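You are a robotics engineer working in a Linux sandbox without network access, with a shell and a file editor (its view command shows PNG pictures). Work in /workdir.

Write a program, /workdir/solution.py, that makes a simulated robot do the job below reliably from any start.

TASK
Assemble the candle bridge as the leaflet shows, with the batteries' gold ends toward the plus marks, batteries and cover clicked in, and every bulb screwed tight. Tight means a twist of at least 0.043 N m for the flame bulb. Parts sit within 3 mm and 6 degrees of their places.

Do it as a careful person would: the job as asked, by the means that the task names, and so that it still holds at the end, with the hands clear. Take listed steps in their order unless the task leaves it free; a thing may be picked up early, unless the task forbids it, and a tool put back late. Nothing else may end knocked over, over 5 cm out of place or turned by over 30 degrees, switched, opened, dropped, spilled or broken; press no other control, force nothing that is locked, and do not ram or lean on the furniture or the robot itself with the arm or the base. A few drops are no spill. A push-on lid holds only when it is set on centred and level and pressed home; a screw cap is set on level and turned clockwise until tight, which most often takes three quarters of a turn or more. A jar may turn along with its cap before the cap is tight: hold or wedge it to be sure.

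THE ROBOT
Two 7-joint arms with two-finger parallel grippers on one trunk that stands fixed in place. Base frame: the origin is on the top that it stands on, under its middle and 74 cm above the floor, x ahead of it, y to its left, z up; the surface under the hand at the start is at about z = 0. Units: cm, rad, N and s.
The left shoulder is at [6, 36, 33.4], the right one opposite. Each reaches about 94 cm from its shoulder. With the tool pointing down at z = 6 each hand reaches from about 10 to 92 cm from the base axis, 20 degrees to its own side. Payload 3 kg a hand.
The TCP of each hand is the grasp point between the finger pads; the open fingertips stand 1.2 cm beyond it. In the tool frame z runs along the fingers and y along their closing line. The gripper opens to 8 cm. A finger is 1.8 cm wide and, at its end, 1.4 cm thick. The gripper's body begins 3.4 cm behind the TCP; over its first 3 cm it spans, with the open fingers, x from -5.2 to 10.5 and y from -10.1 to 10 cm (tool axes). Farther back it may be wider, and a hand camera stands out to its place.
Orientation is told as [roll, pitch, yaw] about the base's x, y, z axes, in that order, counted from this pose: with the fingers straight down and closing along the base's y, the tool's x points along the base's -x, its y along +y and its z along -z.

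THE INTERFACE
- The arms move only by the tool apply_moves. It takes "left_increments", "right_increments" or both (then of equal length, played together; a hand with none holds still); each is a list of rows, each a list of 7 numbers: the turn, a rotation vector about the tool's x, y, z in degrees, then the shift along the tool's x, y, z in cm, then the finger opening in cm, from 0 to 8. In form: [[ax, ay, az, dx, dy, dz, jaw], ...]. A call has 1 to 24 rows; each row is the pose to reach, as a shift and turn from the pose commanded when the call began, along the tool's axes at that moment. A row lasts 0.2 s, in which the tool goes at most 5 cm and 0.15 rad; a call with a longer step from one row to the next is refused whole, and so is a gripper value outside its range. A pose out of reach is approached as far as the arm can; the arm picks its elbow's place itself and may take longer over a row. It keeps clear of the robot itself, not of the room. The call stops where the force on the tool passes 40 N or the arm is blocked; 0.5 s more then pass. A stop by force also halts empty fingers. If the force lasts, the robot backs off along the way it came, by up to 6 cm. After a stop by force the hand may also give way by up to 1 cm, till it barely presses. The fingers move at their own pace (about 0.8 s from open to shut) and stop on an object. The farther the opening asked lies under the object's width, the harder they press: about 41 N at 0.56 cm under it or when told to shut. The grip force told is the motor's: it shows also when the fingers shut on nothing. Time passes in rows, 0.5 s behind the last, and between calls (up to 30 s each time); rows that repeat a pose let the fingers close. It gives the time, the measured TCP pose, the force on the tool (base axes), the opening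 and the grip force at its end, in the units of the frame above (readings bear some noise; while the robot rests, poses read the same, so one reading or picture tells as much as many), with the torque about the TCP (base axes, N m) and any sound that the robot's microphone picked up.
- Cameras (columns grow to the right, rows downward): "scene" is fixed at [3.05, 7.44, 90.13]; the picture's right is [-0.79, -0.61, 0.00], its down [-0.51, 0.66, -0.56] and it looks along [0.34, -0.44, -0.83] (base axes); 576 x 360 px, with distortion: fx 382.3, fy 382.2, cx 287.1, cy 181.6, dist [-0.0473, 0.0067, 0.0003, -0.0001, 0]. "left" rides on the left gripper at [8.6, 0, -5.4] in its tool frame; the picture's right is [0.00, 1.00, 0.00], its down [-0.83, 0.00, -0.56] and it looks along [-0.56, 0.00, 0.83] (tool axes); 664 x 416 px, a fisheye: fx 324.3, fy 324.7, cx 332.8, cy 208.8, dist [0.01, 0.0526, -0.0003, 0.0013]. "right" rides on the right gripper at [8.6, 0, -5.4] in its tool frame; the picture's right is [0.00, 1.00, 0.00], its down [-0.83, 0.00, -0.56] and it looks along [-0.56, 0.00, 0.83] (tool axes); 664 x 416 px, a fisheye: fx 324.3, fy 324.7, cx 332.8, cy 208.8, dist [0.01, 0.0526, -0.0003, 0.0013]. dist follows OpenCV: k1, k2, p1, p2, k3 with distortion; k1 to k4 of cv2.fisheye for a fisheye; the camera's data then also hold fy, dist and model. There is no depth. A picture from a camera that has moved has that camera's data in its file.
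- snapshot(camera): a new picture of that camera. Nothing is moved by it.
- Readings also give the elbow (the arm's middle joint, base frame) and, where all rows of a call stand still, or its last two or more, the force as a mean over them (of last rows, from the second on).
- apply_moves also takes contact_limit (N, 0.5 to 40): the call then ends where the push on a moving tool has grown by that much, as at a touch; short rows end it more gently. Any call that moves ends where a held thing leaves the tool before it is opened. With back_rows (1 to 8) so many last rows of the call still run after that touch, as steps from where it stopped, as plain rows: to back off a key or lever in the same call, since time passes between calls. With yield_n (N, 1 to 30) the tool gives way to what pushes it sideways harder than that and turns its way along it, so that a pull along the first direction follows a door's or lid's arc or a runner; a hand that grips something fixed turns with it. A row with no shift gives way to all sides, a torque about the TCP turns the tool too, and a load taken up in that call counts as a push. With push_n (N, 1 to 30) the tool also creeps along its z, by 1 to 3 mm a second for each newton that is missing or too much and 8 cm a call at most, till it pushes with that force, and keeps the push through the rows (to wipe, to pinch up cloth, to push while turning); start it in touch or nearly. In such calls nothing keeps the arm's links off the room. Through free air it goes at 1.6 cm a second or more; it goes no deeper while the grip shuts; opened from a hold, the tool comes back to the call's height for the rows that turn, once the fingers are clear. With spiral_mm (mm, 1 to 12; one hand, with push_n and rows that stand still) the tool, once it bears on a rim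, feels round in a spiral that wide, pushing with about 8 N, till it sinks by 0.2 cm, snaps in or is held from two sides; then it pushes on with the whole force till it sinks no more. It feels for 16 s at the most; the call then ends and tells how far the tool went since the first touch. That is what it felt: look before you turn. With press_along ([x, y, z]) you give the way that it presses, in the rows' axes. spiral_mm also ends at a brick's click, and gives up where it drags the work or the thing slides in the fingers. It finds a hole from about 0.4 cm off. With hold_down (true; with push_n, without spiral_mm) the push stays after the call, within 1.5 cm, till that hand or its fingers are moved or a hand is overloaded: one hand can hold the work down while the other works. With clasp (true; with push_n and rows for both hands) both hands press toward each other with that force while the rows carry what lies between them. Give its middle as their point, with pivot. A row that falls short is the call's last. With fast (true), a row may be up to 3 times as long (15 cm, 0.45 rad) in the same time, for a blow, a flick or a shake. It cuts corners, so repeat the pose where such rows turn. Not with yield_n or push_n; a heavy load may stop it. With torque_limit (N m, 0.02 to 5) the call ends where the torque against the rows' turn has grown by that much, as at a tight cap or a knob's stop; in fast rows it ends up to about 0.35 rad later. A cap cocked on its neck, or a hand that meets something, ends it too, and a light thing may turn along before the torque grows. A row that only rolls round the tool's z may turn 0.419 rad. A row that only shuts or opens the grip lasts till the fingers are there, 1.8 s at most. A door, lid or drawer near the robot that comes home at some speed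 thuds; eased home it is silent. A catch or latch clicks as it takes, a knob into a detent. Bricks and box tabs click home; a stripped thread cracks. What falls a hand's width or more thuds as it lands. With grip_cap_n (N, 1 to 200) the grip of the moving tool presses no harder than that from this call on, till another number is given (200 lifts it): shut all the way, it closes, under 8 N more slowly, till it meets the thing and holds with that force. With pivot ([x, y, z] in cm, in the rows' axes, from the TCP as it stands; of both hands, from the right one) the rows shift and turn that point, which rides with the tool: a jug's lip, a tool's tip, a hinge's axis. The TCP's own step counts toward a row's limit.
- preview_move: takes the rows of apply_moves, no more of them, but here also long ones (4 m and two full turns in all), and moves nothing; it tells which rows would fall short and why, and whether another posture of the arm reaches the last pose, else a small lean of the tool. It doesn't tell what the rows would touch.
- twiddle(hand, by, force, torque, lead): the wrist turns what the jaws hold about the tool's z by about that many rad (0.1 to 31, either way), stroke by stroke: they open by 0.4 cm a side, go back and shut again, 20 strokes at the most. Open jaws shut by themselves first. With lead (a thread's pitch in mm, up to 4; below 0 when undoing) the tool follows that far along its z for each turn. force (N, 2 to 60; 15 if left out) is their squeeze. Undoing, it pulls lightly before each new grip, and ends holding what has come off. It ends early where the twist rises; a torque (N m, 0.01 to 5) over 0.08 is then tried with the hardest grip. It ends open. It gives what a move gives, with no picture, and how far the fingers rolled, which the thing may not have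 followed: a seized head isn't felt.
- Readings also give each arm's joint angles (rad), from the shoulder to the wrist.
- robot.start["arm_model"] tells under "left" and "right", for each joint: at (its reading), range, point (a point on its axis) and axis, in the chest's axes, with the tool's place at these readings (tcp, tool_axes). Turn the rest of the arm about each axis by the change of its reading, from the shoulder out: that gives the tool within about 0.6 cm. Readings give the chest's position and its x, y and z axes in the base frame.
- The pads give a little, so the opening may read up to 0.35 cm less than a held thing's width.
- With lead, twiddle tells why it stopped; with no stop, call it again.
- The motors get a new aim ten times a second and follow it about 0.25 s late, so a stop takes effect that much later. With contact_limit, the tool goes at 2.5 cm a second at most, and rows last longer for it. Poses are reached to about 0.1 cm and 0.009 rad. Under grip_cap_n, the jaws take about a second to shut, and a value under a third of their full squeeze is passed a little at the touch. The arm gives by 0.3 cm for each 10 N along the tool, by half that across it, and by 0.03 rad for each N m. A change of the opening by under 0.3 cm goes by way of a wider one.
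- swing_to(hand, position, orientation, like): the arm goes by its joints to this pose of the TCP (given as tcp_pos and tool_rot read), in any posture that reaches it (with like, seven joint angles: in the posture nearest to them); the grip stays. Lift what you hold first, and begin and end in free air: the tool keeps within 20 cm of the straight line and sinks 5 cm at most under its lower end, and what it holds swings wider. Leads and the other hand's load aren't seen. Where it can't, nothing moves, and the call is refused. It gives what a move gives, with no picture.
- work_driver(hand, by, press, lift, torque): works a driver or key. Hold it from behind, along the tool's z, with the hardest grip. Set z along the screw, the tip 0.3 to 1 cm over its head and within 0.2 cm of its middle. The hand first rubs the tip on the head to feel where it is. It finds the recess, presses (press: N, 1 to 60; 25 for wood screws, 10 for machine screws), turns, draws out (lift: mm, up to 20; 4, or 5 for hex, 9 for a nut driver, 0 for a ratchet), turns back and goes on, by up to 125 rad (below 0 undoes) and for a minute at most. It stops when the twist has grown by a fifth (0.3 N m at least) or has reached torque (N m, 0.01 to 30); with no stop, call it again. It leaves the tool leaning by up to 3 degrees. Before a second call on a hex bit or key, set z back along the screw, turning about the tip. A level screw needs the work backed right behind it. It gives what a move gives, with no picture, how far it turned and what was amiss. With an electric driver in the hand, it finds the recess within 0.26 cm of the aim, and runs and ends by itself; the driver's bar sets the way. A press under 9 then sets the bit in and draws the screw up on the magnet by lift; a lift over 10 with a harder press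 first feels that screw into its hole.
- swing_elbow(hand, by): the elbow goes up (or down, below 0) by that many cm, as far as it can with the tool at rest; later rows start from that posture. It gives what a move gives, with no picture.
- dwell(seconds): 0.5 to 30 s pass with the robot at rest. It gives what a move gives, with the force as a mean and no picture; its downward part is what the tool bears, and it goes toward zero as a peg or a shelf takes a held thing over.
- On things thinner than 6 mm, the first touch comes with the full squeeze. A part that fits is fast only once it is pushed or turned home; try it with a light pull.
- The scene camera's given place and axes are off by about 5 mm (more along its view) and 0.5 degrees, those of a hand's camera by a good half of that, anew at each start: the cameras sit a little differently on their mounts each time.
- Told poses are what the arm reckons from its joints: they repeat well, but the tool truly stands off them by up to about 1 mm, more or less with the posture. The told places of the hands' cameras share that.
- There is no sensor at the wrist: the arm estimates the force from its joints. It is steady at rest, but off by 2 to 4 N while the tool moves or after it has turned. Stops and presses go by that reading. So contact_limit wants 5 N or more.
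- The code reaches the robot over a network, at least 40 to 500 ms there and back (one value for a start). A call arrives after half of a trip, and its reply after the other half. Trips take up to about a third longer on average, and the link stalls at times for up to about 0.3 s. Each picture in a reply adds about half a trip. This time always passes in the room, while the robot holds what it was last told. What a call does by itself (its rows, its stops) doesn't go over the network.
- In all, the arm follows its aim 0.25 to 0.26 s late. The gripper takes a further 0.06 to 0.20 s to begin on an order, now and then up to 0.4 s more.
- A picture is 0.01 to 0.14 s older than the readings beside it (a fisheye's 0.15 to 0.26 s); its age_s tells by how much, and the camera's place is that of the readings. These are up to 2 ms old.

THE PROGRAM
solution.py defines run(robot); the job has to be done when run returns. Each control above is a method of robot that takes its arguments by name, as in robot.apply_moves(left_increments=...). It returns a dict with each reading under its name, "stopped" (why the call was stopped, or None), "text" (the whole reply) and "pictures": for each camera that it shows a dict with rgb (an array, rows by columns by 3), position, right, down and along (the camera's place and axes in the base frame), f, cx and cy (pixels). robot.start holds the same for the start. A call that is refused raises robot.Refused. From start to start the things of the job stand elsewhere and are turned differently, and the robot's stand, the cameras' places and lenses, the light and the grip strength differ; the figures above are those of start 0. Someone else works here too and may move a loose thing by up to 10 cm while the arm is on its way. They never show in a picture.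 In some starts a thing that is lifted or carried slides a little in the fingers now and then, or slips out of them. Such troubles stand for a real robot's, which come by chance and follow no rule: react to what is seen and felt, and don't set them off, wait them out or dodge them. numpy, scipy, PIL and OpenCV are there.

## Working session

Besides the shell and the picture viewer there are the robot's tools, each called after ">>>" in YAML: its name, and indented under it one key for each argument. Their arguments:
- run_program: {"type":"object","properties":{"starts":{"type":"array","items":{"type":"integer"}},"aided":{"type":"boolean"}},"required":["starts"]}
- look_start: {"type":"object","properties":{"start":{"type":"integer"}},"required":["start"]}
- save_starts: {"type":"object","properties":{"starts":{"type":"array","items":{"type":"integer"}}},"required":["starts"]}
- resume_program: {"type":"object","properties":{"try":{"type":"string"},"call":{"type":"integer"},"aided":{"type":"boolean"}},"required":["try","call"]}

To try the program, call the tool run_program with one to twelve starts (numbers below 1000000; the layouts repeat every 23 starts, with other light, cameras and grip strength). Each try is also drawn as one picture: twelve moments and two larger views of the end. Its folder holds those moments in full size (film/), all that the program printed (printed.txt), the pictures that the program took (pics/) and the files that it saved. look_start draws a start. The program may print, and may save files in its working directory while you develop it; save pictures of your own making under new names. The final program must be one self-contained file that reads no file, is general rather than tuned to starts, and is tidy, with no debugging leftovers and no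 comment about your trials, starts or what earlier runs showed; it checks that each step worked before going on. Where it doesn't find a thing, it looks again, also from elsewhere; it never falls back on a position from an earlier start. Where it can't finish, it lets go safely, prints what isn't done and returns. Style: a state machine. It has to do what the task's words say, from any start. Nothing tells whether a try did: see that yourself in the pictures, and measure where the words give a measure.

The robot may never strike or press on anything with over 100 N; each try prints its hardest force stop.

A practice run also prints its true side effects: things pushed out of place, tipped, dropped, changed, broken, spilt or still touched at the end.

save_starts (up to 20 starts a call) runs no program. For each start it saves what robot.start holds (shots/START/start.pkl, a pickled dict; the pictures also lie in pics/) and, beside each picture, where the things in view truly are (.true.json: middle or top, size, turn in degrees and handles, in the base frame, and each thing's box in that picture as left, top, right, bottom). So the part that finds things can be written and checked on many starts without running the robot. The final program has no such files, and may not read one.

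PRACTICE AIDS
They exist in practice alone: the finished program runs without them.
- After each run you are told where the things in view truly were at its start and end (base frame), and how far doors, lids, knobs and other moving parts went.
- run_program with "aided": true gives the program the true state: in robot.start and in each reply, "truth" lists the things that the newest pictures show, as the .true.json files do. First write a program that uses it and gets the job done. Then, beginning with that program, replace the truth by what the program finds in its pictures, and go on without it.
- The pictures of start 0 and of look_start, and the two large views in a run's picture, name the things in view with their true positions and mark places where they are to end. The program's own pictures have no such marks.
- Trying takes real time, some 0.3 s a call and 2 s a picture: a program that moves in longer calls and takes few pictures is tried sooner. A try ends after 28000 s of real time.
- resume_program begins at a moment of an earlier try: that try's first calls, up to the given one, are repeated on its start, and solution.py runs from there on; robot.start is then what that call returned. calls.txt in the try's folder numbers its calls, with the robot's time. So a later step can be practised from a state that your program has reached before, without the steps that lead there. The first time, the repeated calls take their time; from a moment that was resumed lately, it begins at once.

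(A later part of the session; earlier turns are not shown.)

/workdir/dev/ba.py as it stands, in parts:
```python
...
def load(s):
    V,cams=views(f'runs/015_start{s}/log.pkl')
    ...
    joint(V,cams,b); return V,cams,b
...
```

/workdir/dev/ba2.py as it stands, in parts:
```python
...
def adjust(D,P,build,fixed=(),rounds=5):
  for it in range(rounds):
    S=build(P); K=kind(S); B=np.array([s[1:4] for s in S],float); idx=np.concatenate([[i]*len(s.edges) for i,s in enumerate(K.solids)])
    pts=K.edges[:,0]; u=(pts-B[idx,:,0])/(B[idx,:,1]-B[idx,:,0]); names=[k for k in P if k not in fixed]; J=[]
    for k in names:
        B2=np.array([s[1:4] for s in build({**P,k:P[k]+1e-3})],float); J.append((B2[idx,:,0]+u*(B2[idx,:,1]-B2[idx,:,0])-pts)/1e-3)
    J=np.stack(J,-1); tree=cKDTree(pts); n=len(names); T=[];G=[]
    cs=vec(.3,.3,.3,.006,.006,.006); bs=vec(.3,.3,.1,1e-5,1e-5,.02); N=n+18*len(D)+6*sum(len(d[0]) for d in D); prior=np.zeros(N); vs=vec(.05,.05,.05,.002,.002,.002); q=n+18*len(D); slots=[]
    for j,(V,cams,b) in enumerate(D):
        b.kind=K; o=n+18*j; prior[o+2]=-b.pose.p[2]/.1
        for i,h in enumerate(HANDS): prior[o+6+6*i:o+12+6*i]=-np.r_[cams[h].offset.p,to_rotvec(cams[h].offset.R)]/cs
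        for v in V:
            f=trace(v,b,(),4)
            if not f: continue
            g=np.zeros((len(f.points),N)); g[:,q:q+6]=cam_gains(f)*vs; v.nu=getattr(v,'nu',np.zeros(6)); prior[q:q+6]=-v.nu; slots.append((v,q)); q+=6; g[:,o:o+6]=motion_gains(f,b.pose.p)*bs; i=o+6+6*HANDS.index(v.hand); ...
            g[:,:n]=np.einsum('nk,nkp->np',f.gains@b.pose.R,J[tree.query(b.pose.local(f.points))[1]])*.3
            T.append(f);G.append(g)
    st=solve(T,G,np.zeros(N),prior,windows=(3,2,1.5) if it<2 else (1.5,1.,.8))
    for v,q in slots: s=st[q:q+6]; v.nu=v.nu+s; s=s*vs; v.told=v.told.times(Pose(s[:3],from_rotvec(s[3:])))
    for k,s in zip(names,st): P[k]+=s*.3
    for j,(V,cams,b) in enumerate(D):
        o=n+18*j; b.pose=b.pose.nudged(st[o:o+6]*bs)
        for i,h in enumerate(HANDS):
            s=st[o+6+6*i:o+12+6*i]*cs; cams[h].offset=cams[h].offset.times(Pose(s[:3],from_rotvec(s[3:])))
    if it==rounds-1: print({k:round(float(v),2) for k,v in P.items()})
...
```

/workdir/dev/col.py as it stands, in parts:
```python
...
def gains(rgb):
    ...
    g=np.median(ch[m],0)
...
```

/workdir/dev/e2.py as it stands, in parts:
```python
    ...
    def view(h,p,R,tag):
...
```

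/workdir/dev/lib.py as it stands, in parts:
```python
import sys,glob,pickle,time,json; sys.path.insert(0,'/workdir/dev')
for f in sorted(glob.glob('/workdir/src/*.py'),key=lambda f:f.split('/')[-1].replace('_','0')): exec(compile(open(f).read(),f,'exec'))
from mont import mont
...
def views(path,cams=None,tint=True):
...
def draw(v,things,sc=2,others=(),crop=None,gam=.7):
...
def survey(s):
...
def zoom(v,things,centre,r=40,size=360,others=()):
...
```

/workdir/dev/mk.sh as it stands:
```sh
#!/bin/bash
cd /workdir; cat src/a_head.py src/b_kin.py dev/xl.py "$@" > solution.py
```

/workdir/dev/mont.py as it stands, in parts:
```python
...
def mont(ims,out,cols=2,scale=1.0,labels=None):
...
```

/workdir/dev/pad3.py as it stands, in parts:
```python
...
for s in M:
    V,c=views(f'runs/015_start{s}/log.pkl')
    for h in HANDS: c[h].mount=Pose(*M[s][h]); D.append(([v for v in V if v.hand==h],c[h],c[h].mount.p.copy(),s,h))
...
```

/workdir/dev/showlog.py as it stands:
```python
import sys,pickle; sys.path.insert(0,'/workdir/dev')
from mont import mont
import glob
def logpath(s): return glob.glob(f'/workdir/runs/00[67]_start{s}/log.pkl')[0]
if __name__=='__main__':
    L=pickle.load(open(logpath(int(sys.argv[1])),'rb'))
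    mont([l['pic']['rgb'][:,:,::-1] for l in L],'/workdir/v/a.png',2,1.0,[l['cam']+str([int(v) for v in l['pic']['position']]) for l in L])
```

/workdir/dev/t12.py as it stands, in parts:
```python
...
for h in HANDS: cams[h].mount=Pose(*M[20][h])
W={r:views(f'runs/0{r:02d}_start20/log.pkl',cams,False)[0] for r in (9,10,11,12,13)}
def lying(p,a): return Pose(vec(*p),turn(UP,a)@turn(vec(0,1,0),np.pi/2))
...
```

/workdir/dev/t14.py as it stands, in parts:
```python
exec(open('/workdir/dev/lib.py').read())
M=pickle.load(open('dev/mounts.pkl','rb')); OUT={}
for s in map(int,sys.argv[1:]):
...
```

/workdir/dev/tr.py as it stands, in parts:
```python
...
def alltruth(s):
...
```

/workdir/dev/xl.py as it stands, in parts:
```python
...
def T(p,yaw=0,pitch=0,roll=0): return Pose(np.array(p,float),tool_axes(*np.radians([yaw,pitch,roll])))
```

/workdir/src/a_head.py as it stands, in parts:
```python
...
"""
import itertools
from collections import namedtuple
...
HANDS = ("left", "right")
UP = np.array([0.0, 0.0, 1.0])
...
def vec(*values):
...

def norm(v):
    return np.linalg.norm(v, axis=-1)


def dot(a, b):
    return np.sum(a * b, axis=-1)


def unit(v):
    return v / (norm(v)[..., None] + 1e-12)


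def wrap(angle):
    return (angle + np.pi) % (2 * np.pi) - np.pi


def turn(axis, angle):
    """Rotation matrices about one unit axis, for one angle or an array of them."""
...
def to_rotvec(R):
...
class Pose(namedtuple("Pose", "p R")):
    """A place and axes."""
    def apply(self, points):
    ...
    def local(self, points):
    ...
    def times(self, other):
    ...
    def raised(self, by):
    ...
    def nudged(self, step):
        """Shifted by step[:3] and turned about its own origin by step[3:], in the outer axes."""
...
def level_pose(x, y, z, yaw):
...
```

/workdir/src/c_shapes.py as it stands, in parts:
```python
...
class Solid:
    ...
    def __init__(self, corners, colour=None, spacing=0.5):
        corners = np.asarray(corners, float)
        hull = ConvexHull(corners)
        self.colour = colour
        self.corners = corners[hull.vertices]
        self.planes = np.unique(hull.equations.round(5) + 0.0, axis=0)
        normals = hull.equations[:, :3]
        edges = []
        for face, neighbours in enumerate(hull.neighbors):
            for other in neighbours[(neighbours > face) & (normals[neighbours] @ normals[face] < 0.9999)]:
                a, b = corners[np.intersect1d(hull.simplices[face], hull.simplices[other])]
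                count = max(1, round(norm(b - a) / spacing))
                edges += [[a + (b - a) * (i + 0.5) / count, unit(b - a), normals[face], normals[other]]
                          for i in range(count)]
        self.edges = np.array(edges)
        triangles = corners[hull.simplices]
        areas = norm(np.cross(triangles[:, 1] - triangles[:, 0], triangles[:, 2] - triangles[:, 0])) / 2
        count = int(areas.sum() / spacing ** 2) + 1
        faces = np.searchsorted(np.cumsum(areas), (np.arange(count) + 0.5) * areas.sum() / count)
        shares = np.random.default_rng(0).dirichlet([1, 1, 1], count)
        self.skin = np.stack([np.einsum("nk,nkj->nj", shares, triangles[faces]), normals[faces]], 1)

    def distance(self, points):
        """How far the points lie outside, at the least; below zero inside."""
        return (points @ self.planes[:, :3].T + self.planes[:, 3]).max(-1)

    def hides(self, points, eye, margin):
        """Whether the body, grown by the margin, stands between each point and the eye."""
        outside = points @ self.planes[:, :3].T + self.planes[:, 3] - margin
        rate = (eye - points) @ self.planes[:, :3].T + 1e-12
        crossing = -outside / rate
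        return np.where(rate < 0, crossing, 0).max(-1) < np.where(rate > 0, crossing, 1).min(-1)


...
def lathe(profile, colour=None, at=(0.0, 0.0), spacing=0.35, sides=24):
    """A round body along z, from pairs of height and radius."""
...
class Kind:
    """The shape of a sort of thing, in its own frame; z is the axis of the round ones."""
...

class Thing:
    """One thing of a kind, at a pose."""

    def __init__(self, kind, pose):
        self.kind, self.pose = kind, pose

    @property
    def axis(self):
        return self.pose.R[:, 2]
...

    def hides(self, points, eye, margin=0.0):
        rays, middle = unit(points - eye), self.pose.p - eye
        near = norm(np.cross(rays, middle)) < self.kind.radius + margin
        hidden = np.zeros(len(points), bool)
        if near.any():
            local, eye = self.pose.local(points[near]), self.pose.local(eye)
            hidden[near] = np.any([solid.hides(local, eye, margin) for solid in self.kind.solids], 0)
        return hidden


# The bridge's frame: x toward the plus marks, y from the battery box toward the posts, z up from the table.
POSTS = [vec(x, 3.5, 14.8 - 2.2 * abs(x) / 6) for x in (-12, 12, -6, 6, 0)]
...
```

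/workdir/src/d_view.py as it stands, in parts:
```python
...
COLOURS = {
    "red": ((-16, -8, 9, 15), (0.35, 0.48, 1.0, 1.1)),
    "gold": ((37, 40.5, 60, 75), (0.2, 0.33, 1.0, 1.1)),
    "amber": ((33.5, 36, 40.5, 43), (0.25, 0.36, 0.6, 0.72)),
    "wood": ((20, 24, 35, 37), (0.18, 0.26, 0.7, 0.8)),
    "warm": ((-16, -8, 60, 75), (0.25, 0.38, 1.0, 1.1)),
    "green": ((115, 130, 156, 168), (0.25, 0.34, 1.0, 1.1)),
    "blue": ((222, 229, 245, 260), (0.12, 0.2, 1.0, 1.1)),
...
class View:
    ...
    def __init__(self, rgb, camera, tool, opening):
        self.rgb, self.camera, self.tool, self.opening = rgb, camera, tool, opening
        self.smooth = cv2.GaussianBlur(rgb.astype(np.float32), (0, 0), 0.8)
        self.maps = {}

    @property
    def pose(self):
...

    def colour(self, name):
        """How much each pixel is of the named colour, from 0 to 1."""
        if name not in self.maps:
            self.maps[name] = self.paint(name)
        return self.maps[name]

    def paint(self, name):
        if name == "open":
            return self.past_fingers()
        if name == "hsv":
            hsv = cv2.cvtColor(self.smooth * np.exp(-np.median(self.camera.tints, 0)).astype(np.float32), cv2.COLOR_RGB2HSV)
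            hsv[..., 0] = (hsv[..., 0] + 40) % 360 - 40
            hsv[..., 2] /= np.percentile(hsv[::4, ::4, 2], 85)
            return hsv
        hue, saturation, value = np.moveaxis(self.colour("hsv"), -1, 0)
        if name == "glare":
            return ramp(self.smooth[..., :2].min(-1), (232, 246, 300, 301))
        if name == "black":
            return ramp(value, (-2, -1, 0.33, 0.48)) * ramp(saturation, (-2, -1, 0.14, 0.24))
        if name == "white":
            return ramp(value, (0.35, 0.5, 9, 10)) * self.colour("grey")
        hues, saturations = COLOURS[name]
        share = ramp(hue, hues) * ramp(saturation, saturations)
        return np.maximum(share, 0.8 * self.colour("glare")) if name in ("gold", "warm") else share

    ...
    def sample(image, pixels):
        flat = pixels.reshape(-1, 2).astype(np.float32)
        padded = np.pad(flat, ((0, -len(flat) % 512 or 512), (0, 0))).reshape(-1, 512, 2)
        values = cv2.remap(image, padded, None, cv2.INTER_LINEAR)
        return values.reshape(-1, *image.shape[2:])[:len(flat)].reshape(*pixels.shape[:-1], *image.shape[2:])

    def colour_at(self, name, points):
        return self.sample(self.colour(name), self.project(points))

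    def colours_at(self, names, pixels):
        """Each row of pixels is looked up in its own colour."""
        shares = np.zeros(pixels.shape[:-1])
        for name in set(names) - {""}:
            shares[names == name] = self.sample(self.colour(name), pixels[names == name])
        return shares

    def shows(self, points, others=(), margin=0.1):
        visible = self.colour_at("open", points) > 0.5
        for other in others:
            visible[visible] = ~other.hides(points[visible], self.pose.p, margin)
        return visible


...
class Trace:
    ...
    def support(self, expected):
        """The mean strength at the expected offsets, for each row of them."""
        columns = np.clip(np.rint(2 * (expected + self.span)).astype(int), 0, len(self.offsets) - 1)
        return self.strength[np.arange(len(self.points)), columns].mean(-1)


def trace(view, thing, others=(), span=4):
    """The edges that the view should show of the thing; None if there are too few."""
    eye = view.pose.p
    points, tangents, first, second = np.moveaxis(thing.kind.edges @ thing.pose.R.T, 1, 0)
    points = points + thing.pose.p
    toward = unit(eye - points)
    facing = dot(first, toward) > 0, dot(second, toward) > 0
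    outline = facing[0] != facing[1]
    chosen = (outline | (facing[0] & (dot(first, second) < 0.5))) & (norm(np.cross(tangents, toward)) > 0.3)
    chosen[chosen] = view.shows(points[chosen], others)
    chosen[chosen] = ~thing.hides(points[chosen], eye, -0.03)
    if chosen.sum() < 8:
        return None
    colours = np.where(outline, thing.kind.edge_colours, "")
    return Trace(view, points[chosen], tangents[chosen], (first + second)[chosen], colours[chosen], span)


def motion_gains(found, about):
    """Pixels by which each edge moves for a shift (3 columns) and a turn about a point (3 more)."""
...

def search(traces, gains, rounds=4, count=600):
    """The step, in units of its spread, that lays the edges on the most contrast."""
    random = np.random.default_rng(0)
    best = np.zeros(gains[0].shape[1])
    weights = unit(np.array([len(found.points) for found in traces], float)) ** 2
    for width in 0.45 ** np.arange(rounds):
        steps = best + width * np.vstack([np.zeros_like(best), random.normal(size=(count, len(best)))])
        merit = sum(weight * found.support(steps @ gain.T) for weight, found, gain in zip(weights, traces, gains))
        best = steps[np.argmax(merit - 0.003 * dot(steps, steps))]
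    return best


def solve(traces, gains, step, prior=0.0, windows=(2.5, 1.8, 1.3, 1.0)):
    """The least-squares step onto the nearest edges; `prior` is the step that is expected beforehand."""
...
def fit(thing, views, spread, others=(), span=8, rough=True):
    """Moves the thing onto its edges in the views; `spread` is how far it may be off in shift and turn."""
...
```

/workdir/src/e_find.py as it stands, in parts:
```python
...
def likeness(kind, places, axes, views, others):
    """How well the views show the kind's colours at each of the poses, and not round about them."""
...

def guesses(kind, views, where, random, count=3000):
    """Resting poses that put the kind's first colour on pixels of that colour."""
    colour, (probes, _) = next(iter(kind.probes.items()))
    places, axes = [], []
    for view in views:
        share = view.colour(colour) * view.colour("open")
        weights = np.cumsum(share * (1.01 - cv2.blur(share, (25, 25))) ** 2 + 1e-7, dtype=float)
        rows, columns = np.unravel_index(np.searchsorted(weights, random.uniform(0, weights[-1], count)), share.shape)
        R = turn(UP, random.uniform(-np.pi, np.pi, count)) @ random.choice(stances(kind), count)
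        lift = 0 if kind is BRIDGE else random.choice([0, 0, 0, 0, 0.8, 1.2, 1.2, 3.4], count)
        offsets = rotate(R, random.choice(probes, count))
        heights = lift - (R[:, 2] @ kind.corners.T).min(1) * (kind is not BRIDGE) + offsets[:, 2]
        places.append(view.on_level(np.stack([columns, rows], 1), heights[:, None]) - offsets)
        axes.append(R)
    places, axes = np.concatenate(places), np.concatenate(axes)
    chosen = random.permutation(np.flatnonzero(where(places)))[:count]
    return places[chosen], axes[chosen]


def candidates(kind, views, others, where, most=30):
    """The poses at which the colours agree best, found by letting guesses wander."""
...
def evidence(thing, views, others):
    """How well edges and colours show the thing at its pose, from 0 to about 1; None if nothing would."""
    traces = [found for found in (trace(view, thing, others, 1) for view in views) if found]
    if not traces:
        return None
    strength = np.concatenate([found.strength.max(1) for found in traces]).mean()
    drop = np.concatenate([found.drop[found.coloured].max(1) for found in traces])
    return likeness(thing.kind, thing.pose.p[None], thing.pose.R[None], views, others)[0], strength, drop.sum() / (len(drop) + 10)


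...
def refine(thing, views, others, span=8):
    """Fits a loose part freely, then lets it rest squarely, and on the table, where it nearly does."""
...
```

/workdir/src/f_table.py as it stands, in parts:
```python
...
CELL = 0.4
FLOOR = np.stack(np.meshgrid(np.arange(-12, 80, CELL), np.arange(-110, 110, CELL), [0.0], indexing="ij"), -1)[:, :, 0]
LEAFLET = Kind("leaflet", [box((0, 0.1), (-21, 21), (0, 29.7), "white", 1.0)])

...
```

View /workdir/v/a.png

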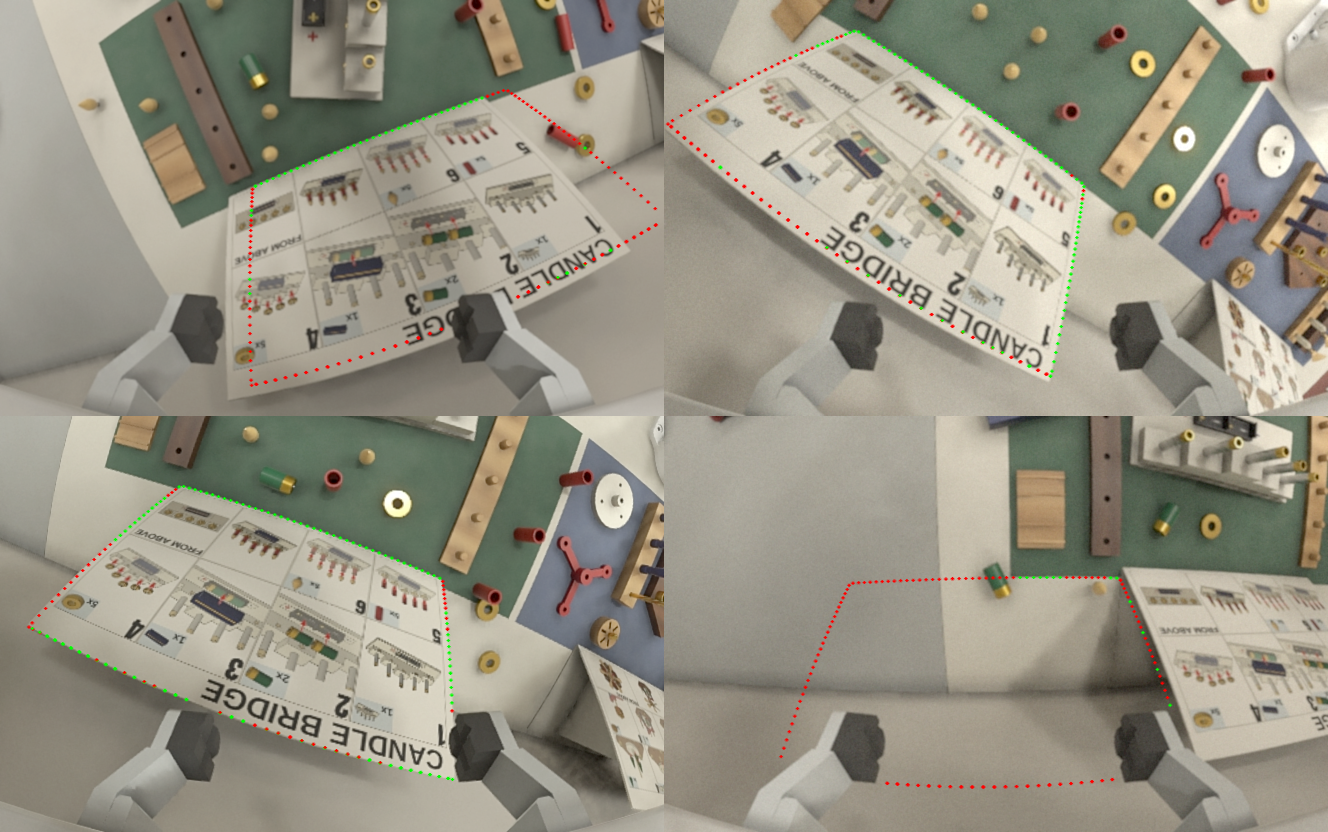

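```bash
cd /workdir && python3 - <<'EOF'
s=open('src/f_table.py').read()
s=s[:s.index('LEAFLET =')]+'''MAT = Kind("mat", [box((-17, 17), (-36, 36), (-0.02, 0), "mat", 2.0)])
LEAFLET = Kind("leaflet", [box((0, 0.1), (-21, 21), (0, 29.7), "white", 1.0)])


def find_mat(views):
    """The green mat, which lies square to the robot."""
    points = FLOOR[::2, ::2]
    green = sum(view.colour_at("mat", points) * view.colour_at("open", points) for view in views)
    seen = sum(view.colour_at("open", points) for view in views)
    filled = ndimage.uniform_filter(green / (seen + 0.1), np.rint(np.ptp(MAT.corners[:, :2], axis=0) / (2 * CELL)).astype(int))
    mat = Thing(MAT, Pose(points[np.unravel_index(filled.argmax(), filled.shape)], np.eye(3)))
    fit(mat, views, (1.5, 1.5, 0, 0, 0, 0.01), span=30)
    return mat


def find_leaflet(views, mat):
    """The leaflet, which leans back from the far edge of the mat."""
    leaflet = Thing(LEAFLET, mat.pose.times(Pose(vec(16.5, 0, 0.9), turn(vec(0, 1, 0), 0.54))))
    fit(leaflet, views, (0.5, 1.5, 0.02, 0, 0.005, 0.025), span=40)
    return leaflet
'''
open('src/f_table.py','w').write(s)
EOF
cat > dev/t18.py <<'EOF'
exec(open('/workdir/dev/lib.py').read())
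ims=[]
for s in range(23):
    V,c,b=survey(s); m=find_mat(V); T=alltruth(s); P=m.pose.local([t['centre'] for t in T])[:,:2]; l=find_leaflet(V,m)
    print(s,m.pose.p.round(1),to_rotvec(m.pose.R)[2].round(3),np.round(evidence(m,V,[b,l]),2),'parts',(P.min(0)).round(),(P.max(0)).round(),'leaf',m.pose.local(l.pose.p).round(1),to_rotvec(l.pose.R).round(2),np.round(evidence(l,V,[b]),2))
    if s in (0,5): v=V[-3 if s else 3]; ims.append(draw(v,[l,m],1))
mont(ims,'v/a.png',2)
EOF
export OMP_NUM_THREADS=1 OPENBLAS_NUM_THREADS=1; python3 dev/t18.py
```

```text
0 [ 37.8 -48.6   0. ] -0.001 [0.   0.89 0.56] parts [-20. -40.] [31. 37.] leaf [16.6  0.2  0.9] [ 0.    0.55 -0.01] [0.35 0.67 0.48]
1 [37.8 -8.6  0. ] 0.001 [0.   1.02 0.72] parts [-30. -41.] [15. 33.] leaf [16.4  0.   0.9] [-0.    0.54  0.  ] [0.38 1.   0.64]
2 [37.7  1.4  0. ] -0.001 [0.   1.02 0.69] parts [-25. -38.] [25. 40.] leaf [16.4 -0.   0.9] [ 0.    0.55 -0.  ] [0.4  0.99 0.67]
3 [37.7 -8.5  0. ] 0.001 [0.   0.97 0.59] parts [-31. -38.] [21. 39.] leaf [16.4  2.2  0.8] [-0.    0.56  0.01] [0.37 0.7  0.48]
4 [37.9  1.5  0. ] -0.001 [0.   1.03 0.76] parts [-29. -37.] [20. 41.] leaf [17.1  0.2  0.9] [ 0.    0.55 -0.02] [0.38 0.91 0.61]
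5 [ 37.8 -38.5   0. ] 0.0 [0.61 1.02 0.71] parts [-34. -36.] [28. 38.] leaf [17.  -0.2  0.8] [ 0.    0.55 -0.02] [0.39 0.94 0.62]
6 [33.3 -8.6  0. ] -0.012 [0.56 0.99 0.68] parts [-28. -40.] [18. 33.] leaf [16.9 -1.1  0.9] [ 0.    0.54 -0.01] [0.33 0.88 0.49]
7 [37.6  1.4  0. ] -0.002 [0.   0.99 0.67] parts [-30. -34.] [26. 37.] leaf [16.5  0.   0.9] [ 0.    0.55 -0.  ] [0.37 0.98 0.61]
8 [ 37.8 -18.5   0. ] -0.001 [0.55 1.05 0.78] parts [-21. -38.] [22. 37.] leaf [16.9  0.7  0.9] [ 0.    0.55 -0.  ] [0.33 0.88 0.54]
9 [37.7 -8.6  0. ] 0.001 [0.   0.99 0.66] parts [-23. -39.] [18. 38.] leaf [16.3 -0.   0.9] [-0.    0.54  0.  ] [0.37 0.95 0.6 ]
10 [37.7 -8.6  0. ] 0.001 [0.   0.96 0.66] parts [-27. -32.] [25. 36.] leaf [16.3  0.   0.9] [-0.    0.55  0.  ] [0.39 1.01 0.68]
11 [37.6  1.4  0. ] -0.002 [0.   1.02 0.71] parts [-28. -38.] [26. 39.] leaf [16.5  0.1  0.9] [ 0.    0.55 -0.  ] [0.35 0.92 0.56]
12 [ 32.8 -23.5   0. ] 0.001 [0.59 1.01 0.68] parts [-34. -42.] [26. 36.] leaf [17.   0.6  0.9] [-0.    0.54  0.01] [0.3  0.89 0.54]
13 [37.8 -8.6  0. ] -0.001 [0.61 1.03 0.75] parts [-30. -40.] [28. 39.] leaf [17.1  1.4  0.9] [-0.01  0.55  0.02] [0.36 0.92 0.57]
14 [38.1 -8.5  0. ] -0.002 [0.47 1.05 0.75] parts [-22. -38.] [15. 38.] leaf [16.9  0.8  0.9] [-0.    0.55  0.  ] [0.33 0.92 0.55]
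15 [37.7  1.5  0. ] 0.001 [0.   0.92 0.59] parts [-23. -42.] [29. 38.] leaf [16.4  0.   0.9] [-0.    0.54  0.  ] [0.35 0.91 0.57]
16 [ 37.8 -28.5   0. ] 0.003 [0.64 0.97 0.68] parts [-31. -33.] [28. 30.] leaf [16.9 -2.9  1. ] [-0.01  0.54  0.02] [0.35 0.91 0.56]
17 [ 37.8 -18.5   0. ] -0.002 [0.   0.97 0.66] parts [-18. -41.] [27. 37.] leaf [16.6  0.2  0.9] [ 0.    0.54 -0.02] [0.35 0.93 0.57]
18 [ 37.7 -48.5   0. ] 0.001 [0.58 0.89 0.58] parts [-29. -40.] [26. 34.] leaf [16.9 -1.2  0.9] [-0.01  0.54  0.04] [0.33 0.91 0.57]
19 [37.6  1.5  0. ] -0.001 [0.   1.02 0.69] parts [-30. -28.] [21. 36.] leaf [16.4  0.   0.9] [-0.    0.55  0.  ] [0.36 0.95 0.62]
20 [37.6  1.4  0. ] -0.001 [0.   0.94 0.64] parts [-28. -31.] [20. 39.] leaf [16.5  2.3  0.9] [ 0.    0.55 -0.01] [0.38 0.96 0.64]
21 [38.5  1.6  0. ] -0.013 [0.56 0.97 0.66] parts [-28. -31.] [21. 39.] leaf [16.8  1.8  0.9] [ 0.    0.55 -0.02] [0.38 0.89 0.59]
22 [ 38.  -28.5   0. ] 0.001 [0.   0.96 0.68] parts [-26. -37.] [22. 38.] leaf [17.  -1.6  0.9] [-0.    0.54  0.01] [0.35 0.85 0.54]
```

```bash
cd /workdir && python3 - <<'EOF'
s=open('src/f_table.py').read()
s=s[:s.index('    leaflet = Thing(LEAFLET')]+'''    tries = [Thing(LEAFLET, mat.pose.times(Pose(vec(16.7, y, 0.9), turn(vec(0, 1, 0), 0.545)))) for y in range(-3, 4)]
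    for leaflet in tries:
        fit(leaflet, views, (0.4, 0.5, 0.01, 0, 0.003, 0.02), span=12)
    return max(tries, key=lambda leaflet: evidence(leaflet, views, ()) or 0)


class Clutter:
    """Where the table bears low things that have no model here, such as racks and trays."""

    HEIGHTS = {"things": 1.3, "dark wood": 2.1}

    def __init__(self):
        self.covered = {colour: np.zeros(FLOOR.shape[:2], bool) for colour in self.HEIGHTS}
        self.gaps = {}

    def update(self, views, others):
        """A cell is bare if any view shows it so; it takes two views to call it covered."""
        points = FLOOR.reshape(-1, 3)
        counts, shares = np.zeros(len(points)), np.ones((len(self.HEIGHTS), len(points)))
        for view in views:
            cells = np.flatnonzero(norm(points - view.pose.p) < 1.6 * view.pose.p[2])
            cells = cells[view.shows(points[cells], others, 0.25)]
            counts[cells] += 1
            for row, (colour, height) in zip(shares, self.HEIGHTS.items()):
                samples = [view.colour_at(colour, points[cells] + z * UP) for z in (0.1, 0.6 * height)]
                row[cells] = np.minimum(row[cells], np.minimum(*samples))
        for row, colour in zip(shares, self.HEIGHTS):
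            covered = (row > 0.4) & ((counts > 1) | self.covered[colour].ravel())
            self.covered[colour] = ndimage.binary_opening(covered.reshape(FLOOR.shape[:2]), np.ones((2, 2)))
            self.gaps[colour] = CELL * (ndimage.distance_transform_edt(~self.covered[colour])
                                        - ndimage.distance_transform_edt(self.covered[colour]))

    def distance(self, points):
        """How far the points lie from the clutter; well inside its outline there may be pegs."""
        cells = np.clip(np.rint((points[..., :2] - FLOOR[0, 0, :2]) / CELL).astype(int), 0, vec(*FLOOR.shape[:2]).astype(int) - 1)
        gaps = {colour: gaps[cells[..., 0], cells[..., 1]] for colour, gaps in self.gaps.items()}
        return np.min([np.maximum(gaps[colour], points[..., 2] - height) for colour, height in self.HEIGHTS.items()], 0)
'''
open('src/f_table.py','w').write(s)
s=open('src/d_view.py').read()
s=s.replace('''    "wood": ((20, 24, 35, 37), (0.18, 0.26, 0.7, 0.8)),
    "warm": ((-16, -8, 60, 75), (0.25, 0.38, 1.0, 1.1)),
''','''    "dark wood": ((0, 5, 23, 27), (0.12, 0.2, 1.0, 1.1)),
''').replace('''name in ("gold", "warm")''','''name == "gold"''')
s=s.replace('''        hues, saturations = COLOURS[name]''','''        if name == "things":
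            return 1 - np.maximum.reduce([self.colour(bare) for bare in ("grey", "mat", "blue mat")])
        hues, saturations = COLOURS[name]''')
open('src/d_view.py','w').write(s)
s=open('src/e_find.py').read()
s=s.replace("    return likeness(thing.kind, thing.pose.p[None], thing.pose.R[None], views, others)[0], strength, drop.sum() / (len(drop) + 10)",
"    colours = likeness(thing.kind, thing.pose.p[None], thing.pose.R[None], views, others)[0]\n    return np.sqrt(colours) * strength * drop.sum() / (len(drop) + 10)")
s+='''

def overlap(a, b):
    """How deep two things reach into each other."""
    return -min(one.distance(other.pose.apply(other.kind.skin[:, 0])).min() for one, other in ((a, b), (b, a)))


def find(kind, count, views, others, where, least):
    """Up to so many more things of the kind, besides the others; their evidence is at least `least`."""
    found, rivals = [], []
    for thing in candidates(kind, views, others, where, 10 + 4 * count):
        if refine(thing, views, others, 5) and where(thing.pose.p[None])[0]:
            rivals.append(thing)
    while len(found) < count:
        known = [*others, *found]
        rivals = [thing for thing in rivals if all(overlap(thing, other) < 0.5 for other in (found[-1:] or known))]
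        for thing in rivals:
            thing.evidence = evidence(thing, views, known) or 0
        rivals = sorted((thing for thing in rivals if thing.evidence >= least), key=lambda thing: thing.evidence)
        if not rivals:
            break
        found.append(rivals.pop())
    return found
'''
open('src/e_find.py','w').write(s)
EOF
cat > dev/t19.py <<'EOF'
exec(open('/workdir/dev/lib.py').read())
NAME={'battery':BATTERY,'battery cover':COVER,'drip ring':RING,'candle sleeve':SLEEVE,'flame bulb':BULB}
for s in map(int,sys.argv[1:]):
    V,cams,b=survey(s); T=alltruth(s); t=time.time(); m=find_mat(V); l=find_leaflet(V,m); t1=time.time()-t
    where=lambda p:np.all((m.pose.local(p)[:,:2]>(-46,-54))&(m.pose.local(p)[:,:2]<(36,45)),1); P=[]; out=''
    for kind,n in ((COVER,1),(SLEEVE,5),(BATTERY,2),(BULB,5),(RING,5)):
        F=find(kind,n+1,V,[b,l,*P],where,.05); P+=F[:n]
        d=lambda c:min([norm(c.pose.p-t['centre']) for t in T if NAME.get(t['name']) is kind]+[99])
        out+=' | '+' '.join('%d%s'%(100*c.evidence,'' if n<3 or d(c)<.45 else '(%.1f)'%d(c)) for c in F[:n] if n<3 or d(c)>=.45 or c is F[min(n,len(F))-1])+' >'+''.join('%d'%(100*c.evidence) for c in F[n:])+' MISS'*(len(F)<n)
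    t2=time.time()-t; C=Clutter(); C.update(V,[b,l,*P]); print(s,'%.0f %.0f %.0f'%(t1,t2,time.time()-t),m.pose.local(l.pose.p)[1].round(1),out)
    pickle.dump((tuple(m.pose),tuple(l.pose),[(p.kind.name,tuple(p.pose)) for p in P],C.covered),open(f'dev/world{s}.pkl','wb'))
EOF
export OMP_NUM_THREADS=1 OPENBLAS_NUM_THREADS=1; python3 dev/t19.py $(seq 0 11) > /tmp/a & python3 dev/t19.py $(seq 12 22) > /tmp/b; wait; cat /tmp/a /tmp/b
```

```text
Still running in the background as job /tmp/bash_jobs.1000/f4600ea159f7 (pid 3382).
```

```bash
cat /tmp/a /tmp/b; top -bn1 | head -12
```

```text
12 3 51 53 0.6  | 34 > | 73 >34 | 61 58 >12 | 61 >25 | 60 >
13 2 49 51 1.4  | 41 > | 71 >31 | 63 59 >8 | 59 >16 | 37 >26
14 2 55 57 0.8  | 48 > | 70 >40 | 60 48 >7 | 58 >17 | 55 >47
15 2 49 51 0.0  | 37 > | 74 >31 | 61 54 >9 | 50 >15 | 51 >29
16 2 53 55 -2.9  | 61 > | 67 >48 | 57 44 >9 | 58 >27 | 28 >
17 1 47 50 0.2  | 40 > | 62 >34 | 59 39 >8 | 58 >14 | 30(1.1) >21
18 1 43 45 -1.2  | 39 > | 63 >33 | 67 55 >11 | 53 >17 | 49 >
19 1 42 44 0.0  | 32 > | 62 >34 | 57 51 >11 | 65 >14 | 65 >44
20 1 47 50 2.3  | 40 > | 38 >27 | 56 47 >9 | 51 >16 | 49 >31
21 2 49 50 1.8  | 36 >5 | 67 >30 | 51 41 >9 | 55 >15 | 52 >19
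22 1 47 49 -1.6  | 42 > | 61 >35 | 50 50 >8 | 55 >8 | 67 >32
top - 06:29:31 up  1:55,  0 users,  load average: 1.66, 1.84, 1.42
Tasks: 82 total, 2 running, 80 sleep, 0 d-sleep, 0 stopped, 0 zombie
%Cpu(s): 50.0 us,  0.0 sy,  0.0 ni, 47.6 id,  0.0 wa,  0.0 hi,  0.0 si,  2.4 st 
MiB Mem :   3984.8 total,   3177.4 free,    596.8 used,    429.6 buff/cache     
MiB Swap:      0.0 total,      0.0 free,      0.0 used.   3387.9 avail Mem 

  PID USER      PR  NI    VIRT    RES    SHR S  %CPU  %MEM     TIME+ COMMAND
 3386 agent     20   0  702388 327964  50588 R  98.2   8.0   9:40.54 python3.13
  435 root      20   0   21352  15704   5616 S   4.9   0.4   0:51.55 python3.13
    1 root      10 -10   62760  11448   9192 S   0.0   0.3   0:24.80 process_a+
    2 root      20   0       0      0      0 S   0.0   0.0   0:00.01 kthreadd
    3 root      20   0       0      0      0 S   0.0   0.0   0:00.00 pool_work+
```

```bash
cd /workdir && sleep 20; cat /tmp/a; python3 - <<'EOF'
s=open('src/e_find.py').read()
a=s.index('def find(')
s=s[:a]+'''def find(kind, count, views, others, where, least):
    """Up to so many more things of the kind, besides the others; their evidence is at least `least`."""
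    found, rivals = [], []
    for thing in candidates(kind, views, others, where, 8 + 3 * count):
        if refine(thing, views, others, 5) and where(thing.pose.p[None])[0]:
            thing.evidence = evidence(thing, views, others) or 0
            rivals.append(thing)
    for thing in sorted(rivals, key=lambda thing: -thing.evidence):
        known = [*others, *found]
        if (len(found) < count and thing.evidence >= least and all(overlap(thing, other) < 0.5 for other in known)
                and (evidence(thing, views, known) or 0) >= least):
            found.append(thing)
    return found
'''
open('src/e_find.py','w').write(s)
EOF
export OMP_NUM_THREADS=1 OPENBLAS_NUM_THREADS=1; python3 -m cProfile -s tottime dev/t19.py 20 | head -32 | cut -c1-150
```

```text
0 3 54 56 -4.2  | 37 > | 65 >22 | 59 40 >9 | 55 >21 | 62 >19
1 1 52 55 0.0  | 32 > | 46 >25 | 52 44 >11 | 61 >12 | 65 >29
2 2 50 53 -0.0  | 38 > | 54(1.0) >30 | 57 52 >9 | 53 >20 | 67 >39
3 2 51 53 -4.0  | 46 > | 57 >27 | 56 52 >10 | 55 >20 | 60 >33
4 2 55 57 0.2  | 52 > | 50 >35 | 54 46 >10 | 58 >23 | 57 >37
5 1 47 49 -0.2  | 49 > | 80 >30 | 63 60 >10 | 22 >12 | 58 >14
6 2 41 43 -1.1  | 38 > | 67 >33 | 53 53 >9 | 56 >21 | 53 >5
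7 1 40 42 0.0  | 46 > | 53 >24 | 62 60 >10 | 59 >14 | 65 >40
8 2 49 51 0.7  | 39 > | 57(0.5) 55 >30 | 58 34 >10 | 49 >26 | 40 >25
9 2 52 54 -0.0  | 42 > | 69 >34 | 46 45 >9 | 57 >15 | 59 >41
10 1 50 52 0.0  | 35 > | 59 >29 | 46 40 >9 | 60 >24 | 59 >
11 2 36 38 0.1  | 46 > | 66 >38 | 45 45 >12 | 54 >14 | 38 >29
20 1 27 29 2.3  | 40 > | 38 >24 | 57 48 >9 | 50 > | 51 >32
         9171625 function calls (9155355 primitive calls) in 30.404 seconds

   Ordered by: internal time

   ncalls  tottime  percall  cumtime  percall filename:lineno(function)
   321618    3.583    0.000    3.583    0.000 {method 'reduce' of 'numpy.ufunc' objects}
    39871    2.167    0.000    3.297    0.000 c_shapes.py:34(hides)
    51986    1.437    0.000    4.584    0.000 numeric.py:1556(cross)
   126984    1.279    0.000    2.921    0.000 _linalg.py:2623(norm)
     4072    1.148    0.000   17.054    0.004 d_view.py:178(trace)
   320436    1.139    0.000    1.738    0.000 numeric.py:1420(normalize_axis_tuple)
     2612    1.022    0.000    1.580    0.001 d_view.py:172(support)
    12668    0.949    0.000    3.023    0.000 d_view.py:61(project)
    12868    0.948    0.000    0.948    0.000 {built-in method numpy._core._multiarray_umath.interp}
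     2814    0.904    0.000    5.207    0.002 d_view.py:141(__init__)
    45664    0.858    0.000   10.715    0.000 c_shapes.py:105(hides)
    20621    0.835    0.000    0.835    0.000 {remap}
   160206    0.803    0.000    2.908    0.000 numeric.py:1482(moveaxis)
     5320    0.638    0.000   12.055    0.002 d_view.py:129(shows)
      155    0.590    0.004    6.249    0.040 e_find.py:13(likeness)
    28481    0.497    0.000    0.509    0.000 a_head.py:67(local)
   149619    0.485    0.000    0.485    0.000 {method 'astype' of 'numpy.ndarray' objects}
    57768    0.418    0.000    1.550    0.000 a_head.py:33(unit)
    61111    0.417    0.000    0.463    0.000 a_head.py:64(apply)
    20621    0.386    0.000    2.371    0.000 _arraypad_impl.py:544(pad)
    20624    0.332    0.000    0.456    0.000 _stride_tricks_impl.py:340(_broadcast_to)
     8356    0.302    0.000    0.358    0.000 d_view.py:166(match)
    20621    0.290    0.000    3.722    0.000 d_view.py:112(sample)
    59717    0.289    0.000    0.808    0.000 a_head.py:70(times)
1319142/1317821    0.281    0.000    0.282    0.000 {built-in method builtins.len}
     2814    0.275    0.000    0.920    0.000 d_view.py:122(colours_at)
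```

```bash
cd /workdir && python3 - <<'EOF'
import re
s=open('src/a_head.py').read()
a=s.index('def norm('); b=s.index('def unit(')
s=s[:a]+'''def dot(a, b):
    return np.einsum("...i,...i", a, b)


def norm(v):
    return np.sqrt(dot(v, v))


def cross(a, b):
    return a[..., [1, 2, 0]] * b[..., [2, 0, 1]] - a[..., [2, 0, 1]] * b[..., [1, 2, 0]]


'''+s[b:]
open('src/a_head.py','w').write(s)
import glob
for f in glob.glob('src/*.py'):
    s=open(f).read(); open(f,'w').write(s.replace('np.cross(','cross('))
s=open('src/c_shapes.py').read()
s=s.replace('''        self.planes = np.unique''','''        self.middle = (corners.min(0) + corners.max(0)) / 2
        self.radius = norm(corners - self.middle).max()
        self.planes = np.unique''')
a=s.index('    def hides(self, points, eye, margin=0.0):'); b=s.index("# The bridge's frame")
s=s[:a]+'''    def hides(self, points, eye, margin=0.0):
        points, eye = self.pose.local(points), self.pose.local(eye)
        rays, hidden = unit(points - eye), np.zeros(len(points), bool)
        for solid in self.kind.solids:
            near = in_line(rays, solid.middle - eye, solid.radius + margin)
            if near.any():
                hidden[near] |= solid.hides(points[near], eye, margin)
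        return hidden


'''+s[b:]
s=s.replace('''class Thing:''','''def in_line(rays, middle, radius):
    """Whether unit rays from the origin pass through a ball."""
    return (rays @ middle) ** 2 > middle @ middle - radius ** 2


class Thing:''')
s=s.replace('''        outside = points @ self.planes[:, :3].T + self.planes[:, 3] - margin
        rate = (eye - points) @ self.planes[:, :3].T + 1e-12
        crossing = -outside / rate
        return np.where(rate < 0, crossing, 0).max(-1) < np.where(rate > 0, crossing, 1).min(-1)''','''        rate = self.planes[:, :3] @ (eye - points).T + 1e-12
        crossing = (margin - self.planes[:, 3:] - self.planes[:, :3] @ points.T) / rate
        return np.where(rate < 0, crossing, 0).max(0) < np.where(rate > 0, crossing, 1).min(0)''')
s=s.replace("return (points @ self.planes[:, :3].T + self.planes[:, 3]).max(-1)","return (self.planes[:, :3] @ points.T + self.planes[:, 3:]).max(0)")
open('src/c_shapes.py','w').write(s)
s=open('src/d_view.py').read()
a=s.index('        flat = pixels.reshape'); b=s.index('    def colour_at(')
s=s[:a]+'''        count = pixels.size // 2
        grid = np.zeros((count // 256 + 1, 256, 2), np.float32)
        grid.reshape(-1, 2)[:count] = pixels.reshape(-1, 2)
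        values = cv2.remap(image, grid, None, cv2.INTER_LINEAR)
        return values.reshape(-1, *image.shape[2:])[:count].reshape(*pixels.shape[:-1], *image.shape[2:])

'''+s[b:]
s=s.replace('''        for other in others:
            visible[visible] = ~other.hides(points[visible], self.pose.p, margin)
''','''        eye = self.pose.p
        rays = unit(points - eye)
        for other in others:
            near = visible & in_line(rays, other.pose.p - eye, other.kind.radius + margin)
            if near.any():
                visible[near] = ~other.hides(points[near], eye, margin)
''')
s=s.replace('''    eye = view.pose.p
    points, tangents,''','''    if not view.colour_at("open", thing.pose.apply(thing.kind.edges[::7, 0])).any():
        return None
    eye = view.pose.p
    points, tangents,''')
s=s.replace("for name in set(names) - {\"\"}:","for name in set(names.tolist()) - {\"\"}:")
s=s.replace('''        columns = np.clip(np.rint(2 * (expected + self.span)).astype(int), 0, len(self.offsets) - 1)
        return self.strength[np.arange(len(self.points)), columns].mean(-1)''','''        columns = np.clip(2 * (expected + self.span) + 0.5, 0, len(self.offsets) - 1).astype(int)
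        return self.strength.take(columns + len(self.offsets) * np.arange(len(self.points))).mean(-1)''')
s=s.replace("count=600","count=300")
open('src/d_view.py','w').write(s)
s=open('src/f_table.py').read()
s=s.replace("range(-3, 4)","np.arange(-6, 6.1, 1.2)")
open('src/f_table.py','w').write(s)
EOF
export OMP_NUM_THREADS=1 OPENBLAS_NUM_THREADS=1; python3 -m cProfile -s cumtime dev/t19.py 20 | grep -v importlib| head -34 | cut -c1-150
```

```text
20 1 17 18 2.3  | 40 > | 39 >24 | 56 48 >9 | 51 > | 50 >33
         2822589 function calls (2806320 primitive calls) in 19.143 seconds

   Ordered by: cumulative time

   ncalls  tottime  percall  cumtime  percall filename:lineno(function)
    405/1    0.007    0.000   19.169   19.169 {built-in method builtins.exec}
        1    0.001    0.001   19.169   19.169 t19.py:1(<module>)
        5    0.008    0.002   15.803    3.161 e_find.py:108(find)
     4248    1.082    0.000    9.419    0.002 d_view.py:183(trace)
      198    0.042    0.000    9.323    0.047 d_view.py:229(fit)
      108    0.008    0.000    8.500    0.079 e_find.py:89(refine)
     3564    0.019    0.000    7.214    0.002 d_view.py:234(<genexpr>)
      159    0.799    0.005    4.375    0.028 e_find.py:13(likeness)
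     2992    1.126    0.000    4.184    0.001 d_view.py:146(__init__)
        5    0.074    0.015    4.126    0.825 e_find.py:47(candidates)
    16308    1.313    0.000    3.429    0.000 d_view.py:61(project)
      135    0.015    0.000    3.201    0.024 e_find.py:67(evidence)
     4324    0.374    0.000    3.120    0.001 d_view.py:130(shows)
     3474    0.097    0.000    2.251    0.001 {built-in method builtins.sum}
     1215    0.006    0.000    2.230    0.002 e_find.py:69(<genexpr>)
     7505    0.393    0.000    2.210    0.000 c_shapes.py:111(hides)
     8628    0.036    0.000    1.899    0.000 d_view.py:120(colour_at)
       57    0.005    0.000    1.840    0.032 __init__.py:1(<module>)
    24681    0.368    0.000    1.552    0.000 d_view.py:112(sample)
    16508    0.079    0.000    1.243    0.000 _function_base_impl.py:1527(interp)
   123076    1.130    0.000    1.130    0.000 {method 'reduce' of 'numpy.ufunc' objects}
    16508    1.115    0.000    1.115    0.000 {built-in method numpy._core._multiarray_umath.interp}
    49501    0.190    0.000    1.097    0.000 a_head.py:29(norm)
    62105    0.287    0.000    1.075    0.000 a_head.py:25(dot)
      120    0.073    0.001    1.057    0.009 d_view.py:207(search)
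        1    0.001    0.001    1.044    1.044 f_table.py:22(find_leaflet)
    24681    0.987    0.000    0.987    0.000 {remap}
    11968    0.297    0.000    0.916    0.000 d_view.py:157(<genexpr>)
```

```bash
cd /workdir && python3 - <<'EOF'
s=open('src/d_view.py').read()
a=s.index('    def colour(self, name):'); b=s.index('        if name == "open"')
s=s[:a]+'''    @functools.lru_cache(maxsize=72)
    def colour(self, name):
        """How much each pixel is of the named colour, from 0 to 1."""
'''+s[b:]
s=s.replace("        self.maps = {}\n","")
open('src/d_view.py','w').write(s)
s=open('src/a_head.py').read()
s=s.replace("import itertools","import functools\nimport itertools")
open('src/a_head.py','w').write(s)
EOF
cat >> dev/lib.py <<'EOF'
KINDS={k.name:k for k in (COVER,BATTERY,SLEEVE,RING,BULB)}
def world(s):
    m,l,P,cov=pickle.load(open(f'/workdir/dev/world{s}.pkl','rb'))
    return Thing(MAT,Pose(*m)),Thing(LEAFLET,Pose(*l)),[Thing(KINDS[k],Pose(*p)) for k,p in P],cov
EOF
cat > dev/ba4.py <<'EOF'
exec(open('/workdir/dev/lib.py').read())
from scipy.spatial import cKDTree
M=pickle.load(open('dev/mounts.pkl','rb'))
MODELS={
'sleeve':(dict(r=1.1,h=2.9,i=.85),lambda P:[([(-P['h'],P['r']),(P['h'],P['r'])],'red'),([(-P['h']-.02,P['i']),(P['h']+.02,P['i'])],None)]),
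'drip ring':(dict(r=2.,h=.52,i=.83),lambda P:[([(-P['h'],P['r']),(P['h'],P['r'])],'gold'),([(-P['h']-.02,P['i']),(P['h']+.02,P['i'])],None)]),
'battery':(dict(r=1.28,h=2.4,b=1.1),lambda P:[([(P['b'],P['r']),(P['h'],P['r'])],'gold'),([(-P['h'],P['r']),(P['b'],P['r'])],'green')]),
'bulb':(dict(a=.5,b=.85,c=1.0,d=1.02,e=.92,f=.65,g=.35,t=2.6,s=.42,z=-1.5),lambda P:[([(P['z'],P['a']),(-1.1,P['b']),(-.6,P['c']),(-.1,P['d']),(.5,P['e']),(1.3,P['f']),(2.0,P['g']),(P['t'],.04)],'amber'),([(-2.6,P['s']),(P['z'],P['s'])],None)])}
def mk(name,S): return Kind(name,[lathe(p,c,spacing=.2,sides=32) for p,c in S],True)
D=[]
for s in (20,3,15):
    V,cams=views(f'runs/015_start{s}/log.pkl')
    for h in HANDS: cams[h].mount=Pose(*M[s][h])
    _,_,b=survey(s); m,l,parts,_=world(s)
    for p in parts:
        o=[b,l]+[q for q in parts if q is not p]; W=[v for v in V if norm(v.pose.p-p.pose.p)<36 and v.shows(p.pose.p[None],o)[0]]
        if len(W)>=4 and refine(p,W,o) and abs(p.foot)<.05: D.append((p,W,o,False))
    if s==20:
        W={r:views(f'runs/0{r:02d}_start20/log.pkl',cams,False)[0] for r in (9,10,11,12,13)}
        ly=lambda p,a:Pose(vec(*p),turn(UP,a)@LYING)
        D+=[(Thing(BATTERY,ly([56,-36.45,1.3],.42)),[W[9][0],W[9][2]],[],False),(Thing(BATTERY,ly([56,-36.45,1.3],.42)),[W[9][1]],[],False),(Thing(BATTERY,ly([56,-36.45,1.3],.42)),[W[9][3]],[],False)]
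        for k,p,I in ((RING,[43.8,32.3,.55],(1,2)),(SLEEVE,[22.6,9.2,2.9],(7,8)),(BULB,[19.9,-9.7,2.6],(12,13))):
            D+=[(Thing(k,level_pose(*p,0)),[W[12][i]],[],False) for i in I]
ims=[]
for name,(P,build) in MODELS.items():
    E=[d for d in D if d[0].kind.name==name]; names=list(P); n=len(names)
    for p,W,o,_ in E: fit(p,W,(.3,.3,0,0,0,.05),o,span=10)
    for it in range(6):
        S=build(P); K=mk(name,S); pts=K.edges[:,0]; idx=np.concatenate([[i]*len(s.edges) for i,s in enumerate(K.solids)]); J=[]; lying=name=='battery'
        for k in names:
            S2=build({**P,k:P[k]+1e-3}); d=np.zeros_like(pts)
            for i,((a,_),(c,_)) in enumerate(zip(S,S2)):
                a,c=np.array(a),np.array(c); m=idx==i
                d[m]=unit(pts[m]*vec(1,1,0))*np.interp(pts[m,2],a[:,0],(c-a)[:,1])[:,None]+UP*np.interp(pts[m,2],a[:,0],(c-a)[:,0])[:,None]
            J.append(d/1e-3)
        J=np.stack(J,-1); tree=cKDTree(pts); T=[];G=[]; N=n+6*len(E)
        for j,(p,W,o,_) in enumerate(E):
            p.kind=K
            if name!='bulb': p.pose=p.pose.raised(-p.foot+(.02 if name!='battery' and abs(p.axis[2])>.5 else 0)*-1)
            for v in W:
                f=trace(v,p,o,5)
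                if not f: continue
                g=np.zeros((len(f.points),N)); g[:,n+6*j:n+6*j+6]=motion_gains(f,p.pose.p)*vec(.3,.3,0,0,0,.1)
                g[:,:n]=np.einsum('nk,nkp->np',f.gains@p.pose.R,J[tree.query(p.pose.local(f.points))[1]])*.2
                up='h' if abs(p.axis[2])>.5 else 'r'
                if up in names and name!='bulb': g[:,names.index(up)]+=f.gains[:,2]*.2
                T.append(f);G.append(g)
        st=solve(T,G,np.zeros(N),0,windows=(3,2,1.5) if it<2 else (1.5,1.))
        for k,s in zip(names,st): P[k]+=s*.2
        for j,(p,W,o,_) in enumerate(E): p.pose=p.pose.nudged(st[n+6*j:n+6*j+6]*vec(.3,.3,0,0,0,.1))
    print(name,len(E),len(T),{k:round(float(v),3) for k,v in P.items()})
    for p,W,o,_ in E[[len(e[1])==1 for e in E].index(True):][:2]: r=min(int(p.kind.radius*330/norm(W[0].pose.p-p.pose.p)),100); ims.append(zoom(W[0],[p],p.pose.p,r,370))
mont(ims,'v/a.png',4)
EOF
export OMP_NUM_THREADS=1 OPENBLAS_NUM_THREADS=1; python3 dev/ba4.py
```

```text
sleeve 7 56 {'r': 1.093, 'h': 2.9, 'i': 0.788}
drip ring 5 26 {'r': 1.952, 'h': 0.549, 'i': 0.786}
battery 4 12 {'r': 1.29, 'h': 2.36, 'b': 0.965}
bulb 8 72 {'a': 0.325, 'b': 0.836, 'c': 0.994, 'd': 1.008, 'e': 0.945, 'f': 0.646, 'g': 0.378, 't': 2.687, 's': 0.236, 'z': -1.715}
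```

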